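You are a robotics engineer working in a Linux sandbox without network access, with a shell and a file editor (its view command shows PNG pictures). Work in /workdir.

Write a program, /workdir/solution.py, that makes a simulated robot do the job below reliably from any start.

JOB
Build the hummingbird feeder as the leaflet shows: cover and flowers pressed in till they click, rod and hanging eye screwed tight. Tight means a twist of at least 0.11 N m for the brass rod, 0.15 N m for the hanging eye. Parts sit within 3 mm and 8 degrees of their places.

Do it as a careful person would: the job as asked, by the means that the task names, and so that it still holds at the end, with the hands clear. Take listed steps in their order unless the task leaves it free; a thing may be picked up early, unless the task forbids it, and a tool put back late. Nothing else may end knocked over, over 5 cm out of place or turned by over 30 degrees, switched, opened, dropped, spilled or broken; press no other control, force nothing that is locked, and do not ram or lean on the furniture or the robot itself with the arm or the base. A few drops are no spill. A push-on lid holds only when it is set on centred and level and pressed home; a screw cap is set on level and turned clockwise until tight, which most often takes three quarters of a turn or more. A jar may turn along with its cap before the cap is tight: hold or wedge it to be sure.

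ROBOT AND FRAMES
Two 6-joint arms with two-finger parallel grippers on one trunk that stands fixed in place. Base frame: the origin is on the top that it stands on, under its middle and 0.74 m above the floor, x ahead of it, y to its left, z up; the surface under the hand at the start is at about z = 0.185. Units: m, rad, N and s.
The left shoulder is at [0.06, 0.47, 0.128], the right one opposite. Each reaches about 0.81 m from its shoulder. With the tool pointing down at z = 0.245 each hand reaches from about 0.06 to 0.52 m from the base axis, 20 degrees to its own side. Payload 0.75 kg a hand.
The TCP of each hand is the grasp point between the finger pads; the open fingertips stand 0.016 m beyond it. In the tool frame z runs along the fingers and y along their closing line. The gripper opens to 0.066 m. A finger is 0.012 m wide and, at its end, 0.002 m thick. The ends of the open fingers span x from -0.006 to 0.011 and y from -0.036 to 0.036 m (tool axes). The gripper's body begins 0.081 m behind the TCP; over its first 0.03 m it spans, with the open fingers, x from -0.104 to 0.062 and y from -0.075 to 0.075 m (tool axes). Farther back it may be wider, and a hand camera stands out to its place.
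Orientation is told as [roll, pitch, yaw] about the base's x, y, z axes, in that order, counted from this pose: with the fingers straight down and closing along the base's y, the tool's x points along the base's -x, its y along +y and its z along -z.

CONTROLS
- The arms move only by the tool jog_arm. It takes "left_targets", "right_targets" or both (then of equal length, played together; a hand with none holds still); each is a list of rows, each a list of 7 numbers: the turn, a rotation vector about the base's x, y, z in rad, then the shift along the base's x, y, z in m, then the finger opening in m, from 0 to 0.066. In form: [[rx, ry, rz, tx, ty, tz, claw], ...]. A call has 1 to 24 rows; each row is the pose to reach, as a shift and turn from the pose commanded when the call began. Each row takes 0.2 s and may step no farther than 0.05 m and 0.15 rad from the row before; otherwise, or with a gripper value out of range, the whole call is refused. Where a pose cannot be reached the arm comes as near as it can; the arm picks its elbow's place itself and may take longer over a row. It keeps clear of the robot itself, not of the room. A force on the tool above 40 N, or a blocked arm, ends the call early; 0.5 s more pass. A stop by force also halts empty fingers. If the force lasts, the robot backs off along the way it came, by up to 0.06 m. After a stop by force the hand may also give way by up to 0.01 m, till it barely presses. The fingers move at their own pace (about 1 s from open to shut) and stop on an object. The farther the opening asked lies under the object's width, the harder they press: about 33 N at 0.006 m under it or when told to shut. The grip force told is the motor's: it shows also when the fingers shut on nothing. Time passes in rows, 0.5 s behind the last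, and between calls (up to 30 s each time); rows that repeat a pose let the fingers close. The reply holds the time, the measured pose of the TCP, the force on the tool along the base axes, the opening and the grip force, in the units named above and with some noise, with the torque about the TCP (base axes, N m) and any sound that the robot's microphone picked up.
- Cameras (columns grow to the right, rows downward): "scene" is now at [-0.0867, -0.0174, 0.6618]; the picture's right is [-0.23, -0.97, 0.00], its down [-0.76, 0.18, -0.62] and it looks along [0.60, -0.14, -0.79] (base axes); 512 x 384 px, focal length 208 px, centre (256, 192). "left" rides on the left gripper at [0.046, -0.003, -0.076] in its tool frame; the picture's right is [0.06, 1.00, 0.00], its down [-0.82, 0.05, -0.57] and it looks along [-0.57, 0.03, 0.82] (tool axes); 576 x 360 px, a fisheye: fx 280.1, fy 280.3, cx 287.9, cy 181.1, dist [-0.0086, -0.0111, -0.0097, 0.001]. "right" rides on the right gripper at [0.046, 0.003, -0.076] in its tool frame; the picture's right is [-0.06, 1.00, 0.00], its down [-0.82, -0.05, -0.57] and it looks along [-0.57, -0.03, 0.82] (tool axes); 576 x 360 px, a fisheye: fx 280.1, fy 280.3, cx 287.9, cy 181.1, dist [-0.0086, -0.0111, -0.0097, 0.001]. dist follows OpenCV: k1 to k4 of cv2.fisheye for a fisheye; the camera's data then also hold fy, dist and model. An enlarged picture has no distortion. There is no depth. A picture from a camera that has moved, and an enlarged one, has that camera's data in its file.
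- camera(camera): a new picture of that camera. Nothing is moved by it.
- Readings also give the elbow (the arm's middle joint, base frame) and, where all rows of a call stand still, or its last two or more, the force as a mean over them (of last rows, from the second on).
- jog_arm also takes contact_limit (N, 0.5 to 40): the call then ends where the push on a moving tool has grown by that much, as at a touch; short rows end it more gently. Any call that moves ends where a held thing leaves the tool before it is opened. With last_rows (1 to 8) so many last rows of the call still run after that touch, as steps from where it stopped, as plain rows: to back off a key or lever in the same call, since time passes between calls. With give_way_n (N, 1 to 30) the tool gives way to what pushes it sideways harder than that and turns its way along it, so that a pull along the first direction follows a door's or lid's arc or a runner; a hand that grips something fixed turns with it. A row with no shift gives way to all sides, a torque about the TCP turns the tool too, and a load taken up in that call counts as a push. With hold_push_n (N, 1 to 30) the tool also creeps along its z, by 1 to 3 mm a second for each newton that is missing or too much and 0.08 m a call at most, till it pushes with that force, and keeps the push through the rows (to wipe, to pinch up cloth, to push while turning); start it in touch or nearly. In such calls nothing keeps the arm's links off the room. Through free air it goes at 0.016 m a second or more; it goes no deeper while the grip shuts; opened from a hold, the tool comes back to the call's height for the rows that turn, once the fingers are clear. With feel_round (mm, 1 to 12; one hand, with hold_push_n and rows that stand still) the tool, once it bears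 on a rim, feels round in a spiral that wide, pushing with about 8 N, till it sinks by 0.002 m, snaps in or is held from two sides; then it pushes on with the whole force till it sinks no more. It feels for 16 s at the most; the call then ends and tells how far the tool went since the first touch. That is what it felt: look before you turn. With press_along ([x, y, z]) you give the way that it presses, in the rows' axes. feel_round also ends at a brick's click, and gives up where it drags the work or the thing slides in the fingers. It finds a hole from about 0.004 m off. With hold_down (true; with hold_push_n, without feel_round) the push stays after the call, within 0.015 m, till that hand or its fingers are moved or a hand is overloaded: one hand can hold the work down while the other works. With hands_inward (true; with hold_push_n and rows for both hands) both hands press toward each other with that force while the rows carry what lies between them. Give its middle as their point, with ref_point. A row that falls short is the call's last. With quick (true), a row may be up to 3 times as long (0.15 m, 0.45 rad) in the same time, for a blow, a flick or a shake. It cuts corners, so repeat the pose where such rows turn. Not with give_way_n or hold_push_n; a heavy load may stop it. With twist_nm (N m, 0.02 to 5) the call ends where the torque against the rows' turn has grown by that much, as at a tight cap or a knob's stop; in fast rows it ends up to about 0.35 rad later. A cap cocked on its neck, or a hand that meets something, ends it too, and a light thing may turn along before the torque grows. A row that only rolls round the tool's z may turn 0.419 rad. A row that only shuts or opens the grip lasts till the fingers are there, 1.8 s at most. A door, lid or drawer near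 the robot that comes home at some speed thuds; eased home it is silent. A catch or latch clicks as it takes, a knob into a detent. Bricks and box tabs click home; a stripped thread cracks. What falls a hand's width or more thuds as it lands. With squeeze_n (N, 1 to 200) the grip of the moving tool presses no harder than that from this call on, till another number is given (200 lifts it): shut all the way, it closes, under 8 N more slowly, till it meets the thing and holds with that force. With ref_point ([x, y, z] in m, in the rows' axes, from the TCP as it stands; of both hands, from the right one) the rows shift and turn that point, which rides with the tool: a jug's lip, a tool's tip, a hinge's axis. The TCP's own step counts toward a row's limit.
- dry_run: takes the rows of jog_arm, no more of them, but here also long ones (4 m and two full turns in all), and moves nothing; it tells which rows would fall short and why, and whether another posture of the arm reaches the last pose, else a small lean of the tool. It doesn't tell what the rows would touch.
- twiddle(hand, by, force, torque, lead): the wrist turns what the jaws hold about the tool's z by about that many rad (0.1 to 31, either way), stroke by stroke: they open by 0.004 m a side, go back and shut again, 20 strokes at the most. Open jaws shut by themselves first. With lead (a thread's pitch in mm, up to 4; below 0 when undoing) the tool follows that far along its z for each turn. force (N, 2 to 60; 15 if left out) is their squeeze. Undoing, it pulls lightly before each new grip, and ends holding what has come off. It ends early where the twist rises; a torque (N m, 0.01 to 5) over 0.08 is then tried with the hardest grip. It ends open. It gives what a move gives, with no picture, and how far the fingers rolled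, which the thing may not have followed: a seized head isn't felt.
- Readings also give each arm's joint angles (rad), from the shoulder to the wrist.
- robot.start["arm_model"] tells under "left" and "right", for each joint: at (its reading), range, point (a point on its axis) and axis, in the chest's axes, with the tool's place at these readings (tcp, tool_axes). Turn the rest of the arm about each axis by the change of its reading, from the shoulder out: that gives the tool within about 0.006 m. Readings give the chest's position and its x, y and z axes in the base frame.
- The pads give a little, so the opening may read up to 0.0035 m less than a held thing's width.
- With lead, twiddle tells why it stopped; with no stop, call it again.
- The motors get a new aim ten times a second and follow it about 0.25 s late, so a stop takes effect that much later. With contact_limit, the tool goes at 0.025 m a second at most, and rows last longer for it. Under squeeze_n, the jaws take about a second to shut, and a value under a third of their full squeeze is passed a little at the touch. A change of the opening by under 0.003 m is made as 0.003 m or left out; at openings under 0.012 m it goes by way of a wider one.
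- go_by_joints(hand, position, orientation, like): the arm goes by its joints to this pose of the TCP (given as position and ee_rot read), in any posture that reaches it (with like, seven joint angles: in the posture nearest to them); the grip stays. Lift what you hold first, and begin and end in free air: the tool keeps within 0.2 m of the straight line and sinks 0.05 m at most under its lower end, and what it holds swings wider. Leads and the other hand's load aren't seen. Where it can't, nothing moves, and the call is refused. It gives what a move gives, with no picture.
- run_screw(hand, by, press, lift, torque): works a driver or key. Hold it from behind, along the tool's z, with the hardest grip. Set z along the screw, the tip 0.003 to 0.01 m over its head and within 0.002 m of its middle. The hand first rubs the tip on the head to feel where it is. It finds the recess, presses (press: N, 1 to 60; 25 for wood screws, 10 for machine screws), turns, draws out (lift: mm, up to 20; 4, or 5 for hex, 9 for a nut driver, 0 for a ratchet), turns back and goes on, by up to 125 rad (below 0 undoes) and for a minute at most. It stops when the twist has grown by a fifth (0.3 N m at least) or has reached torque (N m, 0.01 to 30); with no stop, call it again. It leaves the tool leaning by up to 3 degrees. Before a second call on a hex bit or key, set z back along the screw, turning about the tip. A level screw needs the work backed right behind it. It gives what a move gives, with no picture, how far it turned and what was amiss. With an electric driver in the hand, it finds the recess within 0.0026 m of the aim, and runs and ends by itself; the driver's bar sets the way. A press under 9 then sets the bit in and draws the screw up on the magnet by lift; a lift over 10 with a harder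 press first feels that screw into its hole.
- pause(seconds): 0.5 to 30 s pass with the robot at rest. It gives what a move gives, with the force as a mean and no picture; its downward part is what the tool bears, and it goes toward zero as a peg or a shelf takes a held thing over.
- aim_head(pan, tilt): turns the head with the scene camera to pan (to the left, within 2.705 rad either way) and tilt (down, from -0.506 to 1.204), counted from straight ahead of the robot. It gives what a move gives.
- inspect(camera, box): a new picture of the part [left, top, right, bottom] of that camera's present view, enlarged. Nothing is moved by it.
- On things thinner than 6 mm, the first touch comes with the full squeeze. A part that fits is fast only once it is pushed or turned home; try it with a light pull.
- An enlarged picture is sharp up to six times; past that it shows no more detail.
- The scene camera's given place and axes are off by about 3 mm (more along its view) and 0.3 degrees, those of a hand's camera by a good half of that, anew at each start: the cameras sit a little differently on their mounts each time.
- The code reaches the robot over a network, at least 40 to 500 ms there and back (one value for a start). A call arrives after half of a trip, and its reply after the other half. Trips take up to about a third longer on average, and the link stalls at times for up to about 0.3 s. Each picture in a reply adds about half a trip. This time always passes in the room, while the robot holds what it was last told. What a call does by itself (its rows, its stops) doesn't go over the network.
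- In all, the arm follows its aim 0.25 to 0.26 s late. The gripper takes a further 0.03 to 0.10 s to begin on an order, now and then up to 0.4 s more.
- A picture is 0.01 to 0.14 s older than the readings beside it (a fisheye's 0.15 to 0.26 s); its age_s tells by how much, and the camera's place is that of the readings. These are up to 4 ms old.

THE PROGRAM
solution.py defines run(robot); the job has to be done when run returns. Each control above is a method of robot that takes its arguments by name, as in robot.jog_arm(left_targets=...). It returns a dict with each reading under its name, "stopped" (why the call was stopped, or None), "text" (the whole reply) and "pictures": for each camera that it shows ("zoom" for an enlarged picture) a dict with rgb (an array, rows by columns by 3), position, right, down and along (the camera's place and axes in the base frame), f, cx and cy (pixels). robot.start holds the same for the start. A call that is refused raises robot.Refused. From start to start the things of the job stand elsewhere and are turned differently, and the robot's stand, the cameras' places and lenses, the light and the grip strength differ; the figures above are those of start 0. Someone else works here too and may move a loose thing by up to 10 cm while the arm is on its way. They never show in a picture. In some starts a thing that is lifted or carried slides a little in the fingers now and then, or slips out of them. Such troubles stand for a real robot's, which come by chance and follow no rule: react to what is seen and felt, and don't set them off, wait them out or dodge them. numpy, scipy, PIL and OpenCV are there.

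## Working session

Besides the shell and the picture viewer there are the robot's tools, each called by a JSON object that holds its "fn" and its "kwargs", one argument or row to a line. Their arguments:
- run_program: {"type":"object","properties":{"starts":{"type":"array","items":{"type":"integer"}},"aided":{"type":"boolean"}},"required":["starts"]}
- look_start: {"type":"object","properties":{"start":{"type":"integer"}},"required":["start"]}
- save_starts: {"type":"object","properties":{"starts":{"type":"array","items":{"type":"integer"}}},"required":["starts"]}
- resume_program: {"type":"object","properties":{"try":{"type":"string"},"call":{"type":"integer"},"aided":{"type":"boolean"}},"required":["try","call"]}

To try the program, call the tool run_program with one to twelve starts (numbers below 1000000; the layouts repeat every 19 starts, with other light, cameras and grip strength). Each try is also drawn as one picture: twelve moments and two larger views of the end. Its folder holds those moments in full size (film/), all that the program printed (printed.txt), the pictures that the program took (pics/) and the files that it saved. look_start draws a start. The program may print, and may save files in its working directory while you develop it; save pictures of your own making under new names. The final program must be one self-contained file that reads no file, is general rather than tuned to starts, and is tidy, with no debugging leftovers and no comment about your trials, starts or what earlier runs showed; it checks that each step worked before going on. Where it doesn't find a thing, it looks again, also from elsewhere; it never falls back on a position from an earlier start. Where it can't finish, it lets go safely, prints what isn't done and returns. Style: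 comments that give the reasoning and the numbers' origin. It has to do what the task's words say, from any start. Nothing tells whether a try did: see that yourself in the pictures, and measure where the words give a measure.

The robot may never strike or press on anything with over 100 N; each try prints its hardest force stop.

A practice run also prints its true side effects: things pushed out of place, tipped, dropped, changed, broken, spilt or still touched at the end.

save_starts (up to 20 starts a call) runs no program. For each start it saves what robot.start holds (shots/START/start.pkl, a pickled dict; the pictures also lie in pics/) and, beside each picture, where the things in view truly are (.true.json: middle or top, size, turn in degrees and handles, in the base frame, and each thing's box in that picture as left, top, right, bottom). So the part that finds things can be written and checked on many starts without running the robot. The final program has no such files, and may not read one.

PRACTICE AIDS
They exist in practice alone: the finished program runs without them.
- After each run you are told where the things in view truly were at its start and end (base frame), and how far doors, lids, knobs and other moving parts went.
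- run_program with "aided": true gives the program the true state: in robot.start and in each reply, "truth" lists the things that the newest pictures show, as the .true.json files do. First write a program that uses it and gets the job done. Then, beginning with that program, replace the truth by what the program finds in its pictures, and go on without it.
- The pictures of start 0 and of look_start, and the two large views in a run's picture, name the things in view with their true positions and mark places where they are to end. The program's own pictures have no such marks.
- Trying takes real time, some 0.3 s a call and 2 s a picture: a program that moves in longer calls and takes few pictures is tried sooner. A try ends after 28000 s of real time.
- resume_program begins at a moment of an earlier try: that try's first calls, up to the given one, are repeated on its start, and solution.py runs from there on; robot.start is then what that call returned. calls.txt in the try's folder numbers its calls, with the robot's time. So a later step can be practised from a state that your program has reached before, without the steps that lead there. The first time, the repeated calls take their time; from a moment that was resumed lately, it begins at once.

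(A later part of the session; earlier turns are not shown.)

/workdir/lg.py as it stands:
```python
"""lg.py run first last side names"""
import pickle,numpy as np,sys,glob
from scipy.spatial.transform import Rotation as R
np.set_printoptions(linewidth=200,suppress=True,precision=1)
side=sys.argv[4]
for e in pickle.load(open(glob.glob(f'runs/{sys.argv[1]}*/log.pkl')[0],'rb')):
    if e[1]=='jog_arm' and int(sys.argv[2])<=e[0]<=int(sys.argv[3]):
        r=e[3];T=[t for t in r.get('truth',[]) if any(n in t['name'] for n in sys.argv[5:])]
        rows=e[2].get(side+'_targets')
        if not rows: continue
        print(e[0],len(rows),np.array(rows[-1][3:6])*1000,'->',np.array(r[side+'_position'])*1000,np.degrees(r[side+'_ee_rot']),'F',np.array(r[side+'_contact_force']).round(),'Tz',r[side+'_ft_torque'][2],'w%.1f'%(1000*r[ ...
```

```bash
cd /workdir && sed -n '/^## 11 /,$p' runs/051_start147/out.txt | grep -v " aim " | cut -c1-185
```

```text
## 11 screw the eye tight call 502 t 793.5
 [505] sight_of cover by right m0.73 s0.86 at [ 435.8 -289.9   36.8] moved [6.9 2.5 0.4] [-0.1 -0.3 -0.3]
   517 roll r tilt1 [ 432.2 -285.6  188.9] [-0.7  0.6] F [ 1.  3. 15.] Tz 0.04 roll 1.590 w 20.2 | 433 -289 64 y103.0 t0 | 433 -290 162 y112.0 t0 | 433 -289 33 y59.0 t0
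 [521] sight_of cover by right m0.74 s0.84 at [ 433.8 -292.8   36.8] moved [-2.  -2.9  0. ] [-0.2 -0.3 -0.2]
   528 roll r tilt1 [ 430.3 -287.3  187.3] [-0.   0.9] F [ 4.  6. 10.] Tz 0.08 roll 1.590 w 19.4 | 432 -292 64 y102.0 t1 | 431 -293 162 y-68.0 t1 | 433 -291 34 y58.0 t1
 [532] sight_of cover by right m0.74 s0.83 at [ 434.6 -294.5   37.5] moved [ 0.8 -1.7  0.7] [-0.2 -0.4 -1.1]
   542 roll r tilt1 [ 432.1 -288.9  188.3] [-0.2  0.7] F [ 6.  4. 18.] Tz 0.02 roll 1.591 w 20.5 | 432 -292 64 y101.0 t0 | 432 -292 161 y112.0 t0 | 432 -292 33 y57.0 t0
 [546] sight_of cover by right m0.75 s0.83 at [ 433.4 -295.4   36.8] moved [-1.2 -0.9 -0.7] [-0.2 -0.3 -0.1]
   555 roll r tilt0 [ 432.7 -289.8  185.7] [-0.1  0.1] F [ 4.  5. 14.] Tz 0.01 roll 1.593 w 20.9 | 433 -292 64 y101.0 t0 | 432 -292 160 y-68.0 t0 | 433 -292 33 y57.0 t0
 [559] sight_of cover by right m0.76 s0.83 at [ 433.6 -295.7   37.1] moved [ 0.2 -0.3  0.3] [-0.2 -0.3 -0.1]
   565 roll r tilt1 [ 433.5 -290.9  185.4] [-0.   0.9] F [-6. -2. -0.] Tz 0.07 roll 1.589 w 20.9 | 433 -292 64 y100.0 t0 | 433 -292 160 y113.0 t0 | 433 -292 33 y56.0 t0
 [569] sight_of cover by right m0.76 s0.82 at [ 434.3 -296.3   36.5] moved [ 0.7 -0.7 -0.5] [-0.3 -0.4 -0.9]
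   577 roll r tilt1 [ 431.6 -288.4  185.4] [-0.2  0.5] F [ 4.  6. 13.] Tz 0.08 roll 1.590 w 19.4 | 433 -294 64 y100.0 t1 | 433 -294 160 y-67.0 t1 | 434 -293 34 y56.0 t0
 [581] sight_of cover by right m0.75 s0.82 at [ 434.9 -296.8   37. ] moved [ 0.6 -0.5  0.4] [-0.  -0.4 -0.7]
   587 roll r tilt1 [ 432.9 -291.3  185.7] [0.3 0.7] F [-4.  0.  1.] Tz 0.09 roll 1.592 w 20.2 | 434 -295 64 y98.0 t1 | 433 -296 160 y113.0 t1 | 435 -294 34 y54.0 t1
 [591] sight_of cover by right m0.76 s0.83 at [ 436.4 -297.1   37. ] moved [ 1.5 -0.3  0.1] [-0.1 -0.4 -2.1]
   [600] jog_arm stopped in row 20 (right hand): the torque grew by the amount asked; the command 
   600 roll=stopped in r r tilt1 [ 431.  -293.   184.4] [-0.4  0.4] F [-4. -1. -1.] Tz -0.03 roll 0.331 w 20.2 | 435 -294 64 y97.0 t0 | 435 -294 159 y13.0 t0 | 435 -294 33 y53.0 t0
   602 roll r tilt1 [ 427.7 -288.3  182.9] [-0.7  0.5] F [-9. -2.  2.] Tz 0.25 roll 0.764 w 7.6 | 440 -293 64 y91.0 t1 | 441 -293 159 y6.0 t1 | 440 -294 34 y47.0 t1
   604 roll r tilt2 [ 430.1 -294.2  180.5] [-0.9 -1.3] F [-8. -5.  5.] Tz 0.3 roll 1.583 w 1.1 | 443 -311 64 y62.0 t0 | 443 -311 159 y-31.0 t0 | 444 -311 33 y18.0 t0
 [609] sight_of cover by right m0.21 s0.88 at [ 449.1 -284.4   36.7] moved [12.7 12.7 -0.3] [ 0.1 -0.  -9.6]
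Trying to screw the eye tight: the cover isn't where it should be.
!! recover cover call 609
## 11 screw the eye tight call 619 t 1005.2
 [623] sight_of cover by right m0.74 s0.82 at [ 463.9 -312.2   37. ] moved [ 0.7 -0.9  9.2] [-0.2 -0.4  0.3]
   [631] jog_arm stopped in row 3 (right hand): the torque grew by the amount asked; the commande 
   631 roll=stopped in r r tilt0 [ 463.  -313.4  185.9] [0.1 0.3] F [-2. -0.  0.] Tz 0.24 roll -1.232 w 23.8 | 462 -310 64 y74.0 t0 | 462 -310 159 y-24.0 t0 | 462 -310 33 y30.0 t0
   [634] jog_arm stopped in row 6 (right hand): the held thing left the tool; the commanded pose  
   634 roll=stopped in r r tilt0 [ 464.4 -319.5  184.8] [ 0.  -0.4] F [-3. -2. -2.] Tz -0.02 roll -0.800 w 0.0 | 465 -303 64 y63.0 t1 | 465 -303 159 y-35.0 t1 | 465 -304 34 y19.0 t0
Trying to screw the eye tight: the right arm was stopped: stopped in row 6 (right hand): the held thing left the tool; the commanded pose is now the measured one.
!! recover None call 634
## 11 screw the eye tight call 641 t 1060.3
 [645] sight_of cover by right m0.75 s0.85 at [ 464.7 -307.5   36.5] moved [ 0.8  4.7 -0.5] [ -0.3  -0.4 -14.2]
   [653] jog_arm stopped in row 3 (right hand): the torque grew by the amount asked; the commande 
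   653 roll=stopped in r r tilt0 [ 464.8 -308.2  185.5] [-0.3 -0.1] F [2. 2. 2.] Tz -0.23 roll -1.206 w 19.8 | 464 -304 64 y65.0 t0 | 464 -304 159 y-40.0 t0 | 464 -304 33 y19.0 t0
   [657] jog_arm stopped in row 3 (right hand): the torque grew by the amount asked; the commande 
   657 roll=stopped in r r tilt1 [ 464.3 -308.8  185.7] [-0.5  0. ] F [-5. -2. -0.] Tz -0.21 roll -1.157 w 19.8 | 464 -304 64 y65.0 t0 | 464 -304 159 y-43.0 t0 | 464 -304 33 y19.0 t0
== 11 at call 660
The feeder is built.
```

```bash
cd /workdir && python3 lg.py 051_start144 212 232 left flower cover | cut -c1-230; echo; python3 lg.py 051_start144 276 285 left flower cover | cut -c1-230
```

```text
212 6 [0.6 0.  9.2] -> [382.2 235.   74.7] [  1.2 -14.2 -49.7] F [10. -6.  0.] Tz -0.01 w43.2 | 423 205 48 y110.0 t0 | 468 221 49 y140.0 t0 | 386 236 50 y42.0 t0 | 577 289 17 y-145.0 t0 | 462 201 9 y88.0 t0 
213 4 [ 5.1 -3.3 29.3] -> [385.3 233.8  96.7] [  1.3 -14.2 -49.3] F [ 2. -0. -9.] Tz 0.05 w43.2 | 423 205 48 y110.0 t0 | 468 221 49 y140.0 t0 | 386 236 50 y42.0 t0 | 577 289 17 y-145.0 t0 | 462 201 9 y88.0 t0 
214 3 [0. 0. 0.] -> [385.4 233.9  97.5] [  1.3 -14.2 -49.3] F [ 1. -0. -8.] Tz 0.01 w0.0 | 423 205 48 y110.0 t0 | 468 221 49 y140.0 t0 | 386 236 50 y42.0 t0 | 577 289 17 y-145.0 t0 | 462 201 9 y88.0 t0 
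215 2 [ 0.2 -0.8 -6. ] -> [386.9 232.1  98.3] [  1.3 -14.9 -49.2] F [ 7. -5. -0.] Tz -0.03 w0.0 | 423 205 48 y110.0 t0 | 468 221 49 y140.0 t0 | 386 236 50 y42.0 t0 | 577 289 17 y-145.0 t0 | 462 201 9 y88.0 t0 
216 2 [ 0.2 -0.   0.2] -> [387.  231.7  98.5] [  1.3 -15.  -49.3] F [ 3. -3. -1.] Tz -0.05 w0.0 | 423 205 48 y110.0 t0 | 468 221 49 y140.0 t0 | 386 236 50 y42.0 t0 | 577 289 17 y-145.0 t0 | 462 201 9 y88.0 t0 
217 5 [ -2.3   1.2 -22.6] -> [386.7 232.2  82.9] [  0.8 -13.2 -49.2] F [-2.  4.  4.] Tz -0.03 w0.0 | 423 205 48 y110.0 t0 | 468 221 49 y140.0 t0 | 386 236 50 y42.0 t0 | 577 289 17 y-145.0 t0 | 462 201 9 y88.0 t0 
218 3 [-1.1  0.8 -3.1] -> [386.6 232.1  81.5] [  0.8 -13.  -49.2] F [-1.  1.  4.] Tz 0.0 w0.0 | 423 205 48 y110.0 t0 | 468 221 49 y140.0 t0 | 386 236 50 y42.0 t0 | 577 289 17 y-145.0 t0 | 462 201 9 y88.0 t0 
219 3 [-1.1  0.8 -3.1] -> [386.  232.3  79.8] [  0.6 -12.7 -49.1] F [-4.  2.  3.] Tz 0.0 w0.0 | 423 205 48 y110.0 t0 | 468 221 49 y140.0 t0 | 386 236 50 y42.0 t0 | 577 289 17 y-145.0 t0 | 462 201 9 y88.0 t0 
220 3 [-1.1  0.8 -3. ] -> [385.6 232.7  79.5] [  0.6 -12.5 -49. ] F [ 0. -0.  6.] Tz 0.05 w0.0 | 423 205 48 y110.0 t0 | 468 221 49 y140.0 t0 | 386 236 50 y44.0 t1 | 577 289 17 y-145.0 t0 | 462 201 9 y88.0 t0 
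221 3 [-1.1  0.8 -3. ] -> [385.3 232.9  78.9] [  0.6 -12.5 -49. ] F [ 7. -4. 15.] Tz 0.01 w0.0 | 423 205 48 y110.0 t0 | 468 221 49 y140.0 t0 | 386 236 50 y44.0 t4 | 577 289 17 y-145.0 t0 | 462 201 9 y88.0 t0 
222 3 [-1.1  0.9 -3. ] -> [385.2 233.   78.7] [  0.7 -12.5 -48.8] F [ 2. -0. 12.] Tz 0.07 w0.0 | 423 205 48 y110.0 t0 | 468 221 49 y140.0 t0 | 386 236 49 y44.0 t5 | 577 289 17 y-145.0 t0 | 462 201 9 y88.0 t0 
223 3 [-1.1  0.9 -3. ] -> [385.1 233.1  78.6] [  0.7 -12.5 -49.2] F [-2.  0. 18.] Tz 0.0 w0.0 | 423 205 48 y110.0 t0 | 468 221 49 y140.0 t0 | 386 236 49 y44.0 t5 | 577 289 17 y-145.0 t0 | 462 201 9 y88.0 t0 
224 3 [-1.1  0.9 -3. ] -> [384.7 233.4  78.3] [  0.6 -12.3 -49.2] F [-4.  3. 17.] Tz 0.04 w0.0 | 423 205 48 y110.0 t0 | 468 221 49 y140.0 t0 | 386 236 49 y44.0 t6 | 577 289 17 y-145.0 t0 | 462 201 9 y88.0 t0 
225 3 [-1.2  0.9 -2.9] -> [384.8 233.4  78.2] [  0.6 -12.4 -49.2] F [ 1. -0. 25.] Tz -0.01 w0.0 | 423 205 48 y110.0 t0 | 468 221 49 y140.0 t0 | 386 236 49 y44.0 t6 | 577 289 17 y-145.0 t0 | 462 201 9 y88.0 t0 
226 3 [-1.2  0.9 -2.9] -> [384.9 233.4  78.1] [  0.6 -12.4 -49.1] F [ 8. -4. 29.] Tz 0.03 w0.0 | 423 205 48 y110.0 t0 | 468 221 49 y140.0 t0 | 386 236 49 y44.0 t6 | 577 289 17 y-145.0 t0 | 462 201 9 y88.0 t0 
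227 3 [-1.2  0.9 -2.9] -> [384.8 233.3  78. ] [  0.7 -12.4 -48.9] F [ 4. -1. 30.] Tz 0.05 w0.0 | 423 205 48 y110.0 t0 | 468 221 49 y140.0 t0 | 386 236 49 y44.0 t6 | 577 289 17 y-145.0 t0 | 462 201 9 y88.0 t0 
228 3 [-1.2  0.9 -2.9] -> [384.7 233.3  78. ] [  0.6 -12.4 -49.2] F [ 3. -2. 34.] Tz 0.04 w0.0 | 423 205 48 y110.0 t0 | 468 221 49 y140.0 t0 | 386 236 49 y44.0 t6 | 577 289 17 y-145.0 t0 | 462 201 9 y88.0 t0 
229 3 [-1.2  0.9 -2.9] -> [384.6 233.4  77.9] [  0.6 -12.4 -49.2] F [ 0.  1. 32.] Tz 0.03 w0.0 | 422 205 48 y110.0 t0 | 468 221 49 y140.0 t0 | 386 236 49 y44.0 t6 | 577 289 17 y-145.0 t0 | 462 201 9 y88.0 t0 
230 3 [-1.3  1.  -2.8] -> [384.5 233.4  77.9] [  0.5 -12.3 -49. ] F [ 1.  0. 35.] Tz 0.04 w0.0 | 422 205 48 y110.0 t0 | 468 221 49 y140.0 t0 | 385 236 49 y44.0 t6 | 577 289 16 y-145.0 t0 | 462 201 9 y88.0 t0 
231 3 [-1.3  1.  -2.8] -> [384.8 233.8  78.8] [  0.8 -12.4 -49. ] F [-0.  1.  1.] Tz -0.05 w0.0 | 422 205 48 y110.0 t0 | 468 221 49 y140.0 t0 | 386 236 49 y47.0 t0 | 577 289 17 y-145.0 t0 | 462 201 9 y88.0 t0 STOP
232 4 [ 2.3 -2.3 10.2] -> [384.5 232.5  79.4] [  0.5 -12.5 -48.9] F [ 3. -1. -5.] Tz 0.01 w0.0 | 422 205 48 y110.0 t0 | 468 221 49 y140.0 t0 | 386 236 49 y47.0 t0 | 577 289 17 y-145.0 t0 | 462 201 9 y88.0 t0 

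276 2 [ 0.3 -0.2  0.6] -> [386.6 231.7  96.4] [  3.   -0.9 -40.9] F [-4.  4. -5.] Tz 0.01 w0.0 | 422 206 48 y110.0 t0 | 467 222 49 y140.0 t0 | 385 237 50 y49.0 t0 | 577 289 17 y-145.0 t0 | 462 201 9 y88.0 t0 
277 5 [ -2.2   1.7 -24. ] -> [385.4 232.   78. ] [  2.8   1.6 -41. ] F [-9.  8. -1.] Tz 0.03 w0.0 | 422 206 48 y110.0 t0 | 467 222 49 y140.0 t0 | 385 237 50 y49.0 t0 | 577 289 17 y-145.0 t0 | 462 201 9 y88.0 t0 
278 3 [-0.9  0.5 -2.8] -> [385.  232.3  77.8] [  2.8   1.8 -41. ] F [-9.  8.  0.] Tz -0.02 w0.0 | 422 206 48 y110.0 t0 | 467 222 49 y140.0 t0 | 385 237 50 y49.0 t0 | 577 289 17 y-145.0 t0 | 462 201 9 y88.0 t0 
279 3 [-0.9  0.5 -2.8] -> [385.3 232.   77.6] [  2.8   1.7 -41. ] F [ 4. -2. 10.] Tz 0.05 w0.0 | 422 206 48 y110.0 t0 | 467 222 49 y140.0 t0 | 385 237 50 y49.0 t0 | 577 289 17 y-145.0 t0 | 462 201 9 y88.0 t0 
280 3 [-0.9  0.5 -2.8] -> [385.3 231.8  77.5] [  2.7   1.6 -41.1] F [ 1. -1. 12.] Tz 0.0 w0.0 | 422 206 48 y110.0 t0 | 467 222 49 y140.0 t0 | 385 236 50 y49.0 t0 | 577 289 17 y-145.0 t0 | 462 201 9 y88.0 t0 
281 3 [-0.9  0.6 -2.8] -> [385.5 231.8  77.5] [  2.7   1.6 -41.1] F [ 3. -3. 16.] Tz 0.05 w0.0 | 422 206 48 y110.0 t0 | 467 222 49 y140.0 t0 | 385 236 50 y49.0 t0 | 577 289 17 y-145.0 t0 | 462 201 9 y88.0 t0 
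282 3 [-0.9  0.6 -2.8] -> [385.5 231.9  77.4] [  2.8   1.6 -40.7] F [ 0.  0. 17.] Tz 0.03 w0.0 | 422 206 48 y110.0 t0 | 467 222 49 y140.0 t0 | 385 237 50 y49.0 t0 | 577 289 17 y-145.0 t0 | 462 201 9 y88.0 t0 
283 3 [-0.9  0.6 -2.8] -> [385.4 232.   77.3] [  2.8   1.6 -40.8] F [ 1. -2. 20.] Tz 0.04 w0.0 | 422 206 48 y110.0 t0 | 467 222 49 y140.0 t0 | 385 237 49 y49.0 t0 | 577 289 17 y-145.0 t0 | 462 201 9 y88.0 t0 
284 3 [-0.9  0.6 -2.8] -> [385.2 231.9  75.8] [  2.7   1.6 -40.9] F [ 7. -5. 24.] Tz 0.04 w0.0 | 422 206 48 y110.0 t0 | 467 222 49 y140.0 t0 | 385 237 49 y49.0 t0 | 577 289 17 y-145.0 t0 | 462 201 9 y88.0 t0 
285 4 [ 6.9 -5.3 23.2] -> [385.3 232.1  76.3] [  2.8   1.5 -40.9] F [ 0. -1. -0.] Tz 0.01 w0.0 | 422 206 48 y110.0 t0 | 467 222 49 y140.0 t0 | 385 237 49 y49.0 t0 | 577 289 17 y-145.0 t0 | 462 201 9 y88.0 t0 
```

```bash
cd /workdir && ls && wc -l src/*.py solution.py && md5sum tmp/solution_048.py solution.py
```

```text
bench.py
build.py
cp.py
d1.py
d2.py
d3.py
d4.py
d5.py
dev.py
e1.py
e2.py
e3.py
e4.py
e5.py
e6.py
ed.py
ev.py
f1.py
f2.py
f3.py
f4.py
fit0.py
g1.py
g2.py
g3.py
h1.py
h2.py
h3.py
h4.py
i1.py
i2.py
i3.py
i4.py
i5.py
i6.py
j1.py
j2.py
j3.py
j4.py
j5.py
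j6.py
j7.py
j8.py
j9.py
k1.py
k2.py
kin0.py
lg.py
lib0.py
mv.py
p1.py
p2.py
p3.py
p4.py
p5.py
p6.py
p7.py
p8.py
pc.py
pics
rp.py
runs
sh.py
shots
solution.py
src
src_040
src_042
src_048
start0
tmp
tq.py
   104 src/a_core.py
   412 src/b_vision.py
   283 src/c_arm.py
   444 src/d_bench.py
   107 src/debug.py
    27 src/drop.py
     1 src/dropA.py
     1 src/dropB.py
   481 src/e_job.py
    39 src/full.py
    33 src/t1.py
    41 src/t2.py
    17 src/t3.py
    29 src/t4.py
    21 src/t5.py
    24 src/t6.py
    21 src/t7.py
    16 src/t8.py
    13 src/t_noise.py
    21 src/t_servo.py
    17 src/t_survey.py
  1873 solution.py
  4025 total
3563008c1dd4b71f9665d6fa05e24572  tmp/solution_048.py
ecedd7bbc0893e8793be014ccb128c92  solution.py
049: probe on 048_start110: eye/rod hold 0.22-0.30 Nm reading; solution.py restored (md5 3563008c)
050: plain src_048 unaided 114-118,121,124,136,137,143: 9/10 (114 eye slipped, lodged on ring, not recovered); total 19/20
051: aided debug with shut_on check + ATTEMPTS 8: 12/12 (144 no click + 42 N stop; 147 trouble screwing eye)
```

```bash
cd /workdir && cat src/e_job.py
```

```text
# ----------------------------------------------------------------------------------------------
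# The job, in the leaflet's order.
# ----------------------------------------------------------------------------------------------

# Where the parts' feet end up: ring and cover in the basin's frame, the others in the cover's.
SEATS = {RING: (0, 0, 6.7), COVER: (0, 0, 28), ROD: (0, 0, 30), MOAT: (0, 0, 99.7), EYE: (0, 0, 125.7)}
FLOWER_SEATS = [(x, y, 4.5) for x, y in PORTS]
# How far above its seat a part first meets what it goes onto or into.
MEETS = {RING: 30, COVER: 25, FLOWER: 9.5, ROD: 7, MOAT: 26, EYE: 7.8}
HOVER = 19
# After a miss the aim is varied (tool's x, y): first along the camera's view, where it sees worst.
# The steps are about what a bore's chamfer takes up; every second attempt at a step doubles them.
ASIDE = 1.2 * np.array([(0, 0, 0), (1, 0, 0), (-1, 0, 0), (0, 1, 0), (0, -1, 0)])
PITCH = 1.0
ATTEMPTS = 8
# How far above its seat a nut rests on the start of its thread.
THREADS = {ROD: 6.2, EYE: 3.9}
# What the task calls tight, and 0.05 N m more for the wrist's friction. The pads slip at about 0.27 N m.
TWISTS = {ROD: 0.16, EYE: 0.20}


class Job(Bench):
    def __init__(self, robot):
        super().__init__(robot)
        self.basin, self.ring, self.cover = self.parts[:3]
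        self.rooms = {}
        self.done = 0

    def steps(self):
        rod, eye = self.part(ROD), self.part(EYE)
        return [("find the parts", self.find_parts), ("calibrate the arms", self.calibrate),
                ("put on the perch ring", self.put_ring), ("press on the cover", self.press_cover),
                *(("press in a flower", lambda seat=seat: self.press_flower(seat)) for seat in FLOWER_SEATS),
                ("set the rod on", lambda: self.start_thread(rod)), ("screw the rod tight", lambda: self.screw(rod)),
                ("put on the moat cup", self.put_moat),
                ("set the eye on", lambda: self.start_thread(eye)), ("screw the eye tight", lambda: self.screw(eye))]

    def work(self):
        for name, step in self.steps()[self.done:]:
            trouble = None
            for self.attempt in range(ATTEMPTS):
                try:
                    if trouble:
                        self.recover(getattr(trouble, "lost", None))
                    step()
                    break
                except Exception as error:  # Whatever it is, the hands must get clear and let go.
                    print(f"Trying to {name}: {error}.")
                    trouble = error
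            else:
                return
            self.done += 1

    # ---- Getting ready ----

    def find_parts(self):
        for arm in self.arms:
            # Straight up first: a hand may begin low over a side table.
            arm.jump(shifted(arm.tool, UP * max(10, 290 - arm.tool[2, 3])))
            self.park(arm)
        self.find_middle()
        self.search_by_head()
        self.find_leaflet()

    def calibrate(self):
        for part in (self.ring, self.cover):
            arm = self.arm_for(part.place)
            if min(self.view(arm, part).match, self.look(arm, part, 5).match) < GOOD and self.attempt < 2:
                raise Trouble(f"the {part.shape.name} doesn't show clearly")
            self.rooms[part.shape] = part.place
        self.search_by_hands()
        # Both arms work on the basin. Between ring and cover the table is free and in good reach.
        # The trays leave 40 mm to spare there; half of that goes to the arm with more to do.
        x, y, _ = (self.ring.place + self.cover.place) / 2
        y = np.clip(y + 20 * np.sign(self.cover.place[1] - y), self.basin.place[1] - 25, self.basin.place[1] + 25)
        self.rooms[BASIN] = np.array([x - 25, y, 0])

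    def arm_for(self, place, part=None):
        """The nearer arm, unless the other holds the part already."""
        return min(self.arms, key=lambda arm: (not part or arm.held is not part, arm.distance_to(place)))

    def busy(self, but):
        return any(arm.held not in (None, but) for arm in self.arms)

    def draw_basin_near(self):
        arm, spot = self.arm_for(self.basin.place, self.basin), self.rooms[BASIN]
        farthest, best = (max(arm.distance_to(place) for arm in self.arms) for place in (self.basin.place, spot))
        wanted = arm.held or lean_of(self.basin.pose) > 2 * DEG or farthest > max(best + 25, 550)
        if wanted and not self.busy(self.basin):
            self.set_aside(arm, self.basin, pose(spot))

    def move_feeder(self, toward, reach):
        """Takes the feeder to where the ring or the cover lay, if it stands beyond this reach of the
        arm there, and gives that arm. From the other tray it is handed over by way of the middle."""
        room, feeder = self.rooms[toward], self.cover
        arm = self.arm_for(room)
        if self.busy(feeder):
            return arm
        if self.other(arm).held or arm.distance_to(feeder.place) > arm.distance_to(self.rooms[BASIN]) + 60:
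            self.set_aside(self.other(arm), feeder, pose(self.rooms[BASIN] + SEATS[COVER]))
        far = arm.distance_to(feeder.place) > max(reach, arm.distance_to(room) + 40)
        if arm.held or far or lean_of(feeder.pose) > 2 * DEG:
            self.set_aside(arm, feeder, pose(room + SEATS[COVER]))
        return arm

    def ready_to_screw(self):
        """Screwing takes an upright hand, which reaches less far. So the feeder goes onto the rod's tray."""
        return self.move_feeder(RING, 0)

    # ---- Carrying ----

    def take(self, arm, part, seat, rise):
        """Picks a part up so that it can be put on the seat."""
        for _ in range(5):
            if arm.held is part:
                return
            self.view(arm, part)
            # A part that lies flat goes to its seat only with the hand laid low, and then inexactly.
            hold = self.plan_hold(arm, part, part.pose, seat, rise) if lean_of(part.pose) < 70 * DEG else None
            if hold is None:
                self.turn_up(arm, part)
            else:
                self.grasp(arm, part, hold)
        raise Trouble(f"the {part.shape.name} won't lie so that it can be taken")

    def turn_up(self, arm, part):
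        """Stands a small part on a free spot. If no hold allows that, as when it is upside down,
        it is first laid there so that one does."""
        shape = part.shape
        # The trays are 230 mm wide, so 190 mm out from their middles the table is bare.
        beside = [self.rooms[wide] * (1, 1, 0) + (0, 190 * np.sign(self.rooms[wide][1]), 0) for wide in (RING, COVER)]
        spots = [spot for spot in (*beside, *self.rooms.values(), np.r_[part.middle[:2], lowest(shape, part.pose)])
                 if all(norm((other.middle - spot)[:2]) > other.shape.radius + shape.size
                        for other in self.known if other is not part)]
        ways = [(0, 0)] + [(90, aside) for aside in (135, -135, 90, -90, 180, 45, -45, 0)]
        for (lean, aside), spot in itertools.product(ways if shape in FALLEN else (), spots):
            place = laid(shape, arm.heading_to(spot) + aside * DEG, lean, spot)
            # It must do for a part that has rolled by half the step between two holds, too.
            onward = not lean or all(self.plan_hold(arm, part, spun(place, roll), pose(spot), 30) is not None
                                     for roll in (0, 7.5 * DEG))
            if onward and (hold := self.plan_hold(arm, part, part.pose, place, 30)) is not None:
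                self.grasp(arm, part, hold)
                return self.set_aside(arm, part, place)
        raise Trouble(f"the {arm.side} hand has no way to hold the {shape.name}")

    def set_aside(self, arm, part, place):
        self.take(arm, part, place, 30)
        self.put_down(arm, spun(place, self.placing(arm, part, place, inverse(arm.grip), 30)[1] or 0))
        self.look(arm, part, 8, afresh=True)

    def put_down(self, arm, place):
        self.travel(arm, shifted(place, UP * 25) @ inverse(arm.grip), 120)
        self.check_grip(arm)
        self.let_down(arm, place)

    def let_down(self, arm, place):
        """Heights are some mm off from one posture to another, so the hand sinks on till it is held up."""
        arm.move(place @ inverse(arm.grip), 30, touching=True)
        for _ in range(2):
            before = arm.tool[2, 3]
            arm.dip(6)
            if before - arm.tool[2, 3] < 3:
                break
        self.release(arm)
        self.back_off(arm)

    def back_off(self, arm, by=40):
        arm.move(arm.within_reach(shifted(arm.tool, UP * by)), 60)

    def bring(self, arm, target, seat, aside, blind=None):
        """Lines the held part up over its seat, and sinks it 5 mm past where it meets the work.
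        That last stretch is an arc about the shoulder, so it starts from the same arc."""
        part, meets = arm.held, UP * MEETS[arm.held.shape]
        spin = self.placing(arm, part, target.pose @ pose(seat), inverse(arm.grip), meets[2] + HOVER)[1]
        if spin is None:
            raise Trouble(f"the {arm.side} hand can't reach the {part.shape.name}'s seat")

        def hover():
            joints = arm.backward(spun(target.pose @ pose(seat + meets), spin) @ inverse(arm.grip))
            joints[1] += HOVER / arm.rates(joints)[2, 1]
            return arm.forward(joints)

        for _ in range(3):
            if norm(difference(arm.tool, hover())[0][:2]) > 15 or not arm.in_step:
                self.travel(arm, hover())
            else:
                arm.move(hover(), 40)
            middle = (carry(arm.tool @ arm.grip, part.shape.middle) + carry(target.pose, seat)) / 2
            picture = self.zoom(arm, middle, 1.1 * part.shape.size)
            self.check_grip(arm, picture)
            if blind:
                blind()
            else:
                target.pose = upright(self.measure(target, picture, 20, (15, 4, 0.02)).pose)
            # What is left must be little enough for the wrist to make up without much lean.
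            shift, vector = difference(arm.tool, hover())
            if norm(shift[:2]) < 4.5 and shift[2] < 7 and norm(vector[:2]) < 2 * DEG:
                break
        arm.aim(arm.grip[:3, 3] - aside * (1 + self.attempt % 2), carry(target.pose, seat + meets), 0.35)
        arm.dip(5 - self.lacking(arm, target, seat + meets)[2])

    def lacking(self, arm, target, seat):
        """The way from the held part's foot to a seat."""
        return carry(target.pose, seat) - (arm.tool @ arm.grip)[:3, 3]

    def lower(self, arm, target, seat):
        """Lowers the held part till it is nearly seated, or held up. A step of 9 mm can't press
        with more than about 9 N."""
        while (way := self.lacking(arm, target, seat))[2] < -2.5:
            step, before = min(-way[2], 9), arm.tool[2, 3]
            arc = arm.rates(arm.joints)[:3, 1]
            if way[2] > -24 and norm(way - arc * way[2] / arc[2]) < 2:
                arm.dip(step)
            else:
                arm.move(shifted(arm.tool, (*way[:2], -step)), 20, touching=True)
            if before - arm.tool[2, 3] < 0.3 * step and way[2] < -5:
                arm.wiggle()
            if before - arm.tool[2, 3] < 0.3 * step:
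                break

    def insert(self, arm, target, seat, blind=None):
        """Gets the held part down on its seat. Where it is held up, it is lined up afresh."""
        arm.clicked = False
        for aside in ASIDE:
            self.bring(arm, target, seat, aside, blind)
            self.lower(arm, target, seat)
            # A part that is held up may have slid or swung in the fingers instead of stopping them.
            self.check_grip(arm)
            lacking = self.lacking(arm, target, seat)[2]
            if lacking > -5:
                return
            arm.relax()
            self.back_off(arm, MEETS[arm.held.shape] + HOVER + lacking)
        raise Trouble(f"the {arm.held.shape.name} doesn't go down", target)

    def check_seat(self, arm, part, target, seat):
        """Measures a part and what it sits on in one picture."""
        picture = self.zoom(arm, part.middle, 1.1 * part.shape.size)
        part.pose = self.measure(part, picture, 6, (4, 4, 0.03)).pose
        base = self.measure(target, picture, 6, (4, 4, 0.01)).pose
        local = inverse(base) @ part.pose
        if norm(local[:3, 3] - seat) > 3 or lean_of(local) > 5 * DEG:
            raise Trouble(f"the {part.shape.name} isn't on its seat")
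        target.pose = upright(base)

    # ---- Assembling ----

    def put_loosely(self, arm, part, target):
        seat = SEATS[part.shape]
        if not arm.held and norm(part.place - carry(target.pose, seat)) < 15:
            self.view(arm, part)
        if arm.held or norm(part.place - carry(target.pose, seat)) > 5:
            self.take(arm, part, target.pose @ pose(seat), MEETS[part.shape] + HOVER)
            self.insert(arm, target, seat)
            self.release(arm)
            self.back_off(arm, 30)
        self.check_seat(arm, part, target, seat)
        part.ride(target, seat, part.shape is MOAT)

    def put_ring(self):
        self.draw_basin_near()
        self.put_loosely(self.arm_for(self.rooms[RING]), self.ring, self.basin)

    def put_moat(self):
        self.put_loosely(self.ready_to_screw(), self.part(MOAT), self.cover)

    def press_home(self, arm, part):
        """Push fits take up to 25 N, and the reading may hold 10 N of friction besides."""
        arm.press(36)
        arm.relax()
        if not arm.clicked:
            raise Trouble(f"the {part.shape.name} didn't click")

    def press_cover(self):
        """The cover hides the basin from the hand that holds it. So that hand measures the basin
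        first, and the head sees that the ring round it has stayed since."""
        arm, seat = self.arm_for(self.rooms[COVER]), SEATS[COVER]
        if arm.held is self.cover or norm((self.cover.place - self.basin.place)[:2]) < 180:
            self.set_aside(arm, self.cover, pose(self.rooms[COVER]))
        self.draw_basin_near()
        self.view(arm, self.basin)
        self.look(arm, self.basin, 5)

        def ring_by_head():
            # Held to its height, so that both fits are off by the same.
            return self.measure(self.ring, self.zoom(None, self.ring.middle, 130), 20, (15, 0.02, 0.0002)).pose[:2, 3]

        def check_basin():
            if norm(ring_by_head() - before) > 2:
                raise Trouble("the basin has been moved", self.basin)

        before = ring_by_head()
        self.take(arm, self.cover, self.basin.pose @ pose(seat), 45)
        self.insert(arm, self.basin, seat, check_basin)
        self.press_home(arm, self.cover)
        self.release(arm)
        self.back_off(arm, 30)
        self.rooms[BASIN] = self.basin.place
        for part in (self.ring, self.basin):
            part.ride(self.cover, (0, 0, SEATS.get(part.shape, (0, 0, 0))[2] - seat[2]))

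    def press_flower(self, seat):
        loose = [part for part in self.parts if part.shape is FLOWER and not part.base]
        # The far ports lie 24 mm farther than the middle, and from 630 mm on the hand has to lie low.
        arm = self.move_feeder(COVER, 600)
        if not arm.held and (len(loose) == 3 or self.attempt):
            # The cover's round boss may have rolled in the fingers, and a held flower hides its port.
            self.view(arm, self.cover)
        # One that stands in this port without having clicked goes first, a fallen one last.
        port = self.cover.pose @ pose(seat)
        flower = arm.held or min(loose, key=lambda part: (norm(part.place - port[:3, 3]) > 15,
                                                          round(lean_of(part.pose), 1), part.place[1]))
        self.take(arm, flower, port, 28)
        self.insert(arm, self.cover, seat)
        self.release(arm)
        if not arm.clicked:
            # A pinch can slide off the petals under the push, so the shut fingers' ends press on the
            # flower's middle, 20 mm above its foot. A tilted hand meets it with their lower corner.
            corner, top = (2 - np.clip(30 * arm.tool[2, 0], -4.5, 4.5), 0, 16), carry(flower.pose, UP * 20)
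            arm.move(shifted(arm.tool, top + UP * 13 - carry(arm.tool, corner)), 40)
            arm.shut()
            arm.aim(corner, top, 0.6)
            arm.dip(carry(arm.tool, corner)[2] - top[2])
            self.press_home(arm, flower)
        self.back_off(arm, 30)
        flower.ride(self.cover, seat, fast=True)

    def caught(self, arm):
        """A light pull. If the thread has caught the held nut, the feeder comes along."""
        before, height = self.cover.pose, arm.tool[2, 3]
        arm.dip(-11, touching=False)
        risen = arm.tool[2, 3] - height
        self.cover.pose = shifted(before, UP * risen / 2)
        picture = self.zoom(arm, (arm.tool @ arm.grip)[:3, 3] - UP * 20, 60)
        sight = self.sight_of(self.cover, picture, 8, (4, 6, 0.02))
        self.cover.pose = before
        if self.expect(self.cover, sight).pose[2, 3] - before[2, 3] < risen / 2:
            return False
        arm.dip(risen + 1)
        return True

    def start_thread(self, part):
        arm, seat = self.ready_to_screw(), SEATS[part.shape]
        start = seat + UP * THREADS[part.shape]
        if not arm.held and norm(part.place - carry(self.cover.pose, start)) < 4:
            return part.ride(self.cover, start)
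        self.take(arm, part, self.cover.pose @ pose(seat), 28)
        for aside in ASIDE:
            self.bring(arm, self.cover, seat, aside)
            arm.dip(max(1, 4 - self.lacking(arm, self.cover, start)[2]))
            arm.twist(arm.grip[:3, 3], 0.5, 5)
            if self.caught(arm):
                self.release(arm)
                return part.ride(self.cover, start)
        raise Trouble(f"the thread doesn't catch the {part.shape.name}")

    def turn_nut(self, arm, part, end, force):
        """One stroke. Tells whether the nut is tight: the twist rose, and at once rose again. That
        second try is short, as a tight nut would roll out of the fingers."""
        before, stops = arm.joints[5], 0
        while stops == 1 or stops == 0 and arm.joints[5] < end - 0.15:
            arm.bear(force)
            to = min(arm.joints[5] + 0.45, HIGHEST[5]) if stops else end
            stopped = arm.roll(to, 0.1, PITCH, twist_nm=TWISTS[part.shape])
            if stopped and "torque" not in stopped:
                raise Trouble(f"the {arm.side} arm was stopped: {stopped}")
            stops = stops + 1 if stopped else 0
        by = arm.joints[5] - before
        part.local = shifted(spun(part.local, -by), -UP * PITCH * by / (2 * np.pi))
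        part.local[2, 3] = max(part.local[2, 3], SEATS[part.shape][2])
        return stops == 2

    def screw(self, part):
        """Turns a nut with the wrist, stroke by stroke, bearing down so that the feeder stays put."""
        if not part.base:
            self.start_thread(part)
        arm, seat = self.ready_to_screw(), SEATS[part.shape]
        height = HOLDS[part.shape][1] + 16
        # The eye's ring must pass between the fingers, so it is gripped anew each half turn.
        end, stroke = (1.6, np.pi) if part.shape is EYE else (2.55, 5.3)
        axis, force = part.place, 15
        for count in range(20):
            angle = end - stroke
            if part.shape is EYE:
                angle = (arm.heading_to(axis) - heading_of(part.pose) + 2.8) % np.pi - 2.8
            axes, arm.opening = tool_axes(arm.heading_to(axis) - angle, 0), 46
            if count:
                arm.roll(angle)
            else:
                tool = pose(part.place + UP * (height + 5), axes)
                if norm(arm.tool[:3, 3] - tool[:3, 3]) > 25 or arm.tool[2, 2] > -0.95:
                    self.travel(arm, tool)
                arm.follow(arm.swing(arm.tool, tool, 40))
            # The feeder may have turned along, but the nut stands as the fingers left it.
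            spin, before = part.pose[:3, :3], self.cover.pose
            picture = self.zoom(arm, part.place, 60)
            self.cover.pose = upright(self.measure(self.cover, picture, 12, (8, 3, 0.01), any_spin=True).pose)
            part.pose = pose(part.place, spin)
            if norm(difference(before, self.cover.pose)[1]) > 10 * DEG:
                force = min(force + 4, 27)
            # The fingers draw the feeder back to one axis; following it would let it wander off.
            if norm((part.place - axis)[:2]) > 3.5:
                axis = part.place
            arm.settle(pose((*axis[:2], part.place[2] + height), axes))
            arm.shut()
            if not shut_on(arm, part):
                loose = part.local[2, 3] > seat[2] + THREADS[part.shape] - 0.4
                raise Trouble(f"the fingers didn't shut on the {part.shape.name}", part if loose else self.cover)
            tight = self.turn_nut(arm, part, end, force)
            # The hand has slid down a little: onto the rod's top, or into the moat cup.
            arm.relax(32)
            arm.move(shifted(arm.tool, UP * max(3, part.place[2] + height + 4 - arm.tool[2, 3])), 30)
            if not arm.in_step:
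                arm.jump(shifted(arm.tool, UP * 2))
            if tight and part.local[2, 3] > seat[2] + 1.5:
                raise Trouble(f"the {part.shape.name} binds before it is down")
            if tight:
                return part.ride(self.cover, seat, fast=part.shape is ROD)
        raise Trouble(f"the {part.shape.name} doesn't get tight")

    # ---- Troubles ----

    def get_clear(self, arm, keep):
        """Takes a hand away from the work. What it holds waits over where it came from, if it may
        be kept and still sits well in the fingers; else it is put back there."""
        arm.relax()
        part = arm.held
        # Empty fingers read 0, and on the eye's 4.3 mm wire they read at least 0.8.
        if part and arm.width < 0.7:
            arm.held = None
            self.lose(part)
        if not arm.held:
            arm.relax(max(arm.width + 16, 46))
        if arm.tool[2, 3] < 240:
            self.back_off(arm)
        if arm.held:
            self.travel(arm, shifted(arm.source, UP * 30) @ inverse(arm.grip), 120)
            try:
                self.check_grip(arm)
            except Trouble:
                keep = False
            if keep:
                return
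            self.let_down(arm, arm.source)
            self.lose(part)
        self.park(arm)

    def lose(self, part):
        while part.base and (part.fast or part.shape is BASIN):
            part = part.base
        part.local, part.base = part.pose, None
        if part not in self.missing and all(arm.held is not part for arm in self.arms):
            self.missing.append(part)

    def recover(self, lost):
        for arm in self.arms:
            self.get_clear(arm, keep=self.attempt < 3 and not self.missing)
        if lost:
            self.lose(lost)
        if self.middle is not None:
            self.search_by_head()
            for part in [part for part in self.missing if part.seen]:
                self.look_again(part)
            self.search_by_hands()

    def finish(self):
        for arm in self.arms:
            try:
                self.get_clear(arm, keep=False)
            except Exception as error:
                print(f"The {arm.side} hand can't get clear: {error}.")
        left = [name for name, _ in self.steps()[self.done:]]
        print("Not done: " + "; ".join(left) + "." if left else "The feeder is built.")


def run(robot):
    job = Job(robot)
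    job.work()
    job.finish()
```

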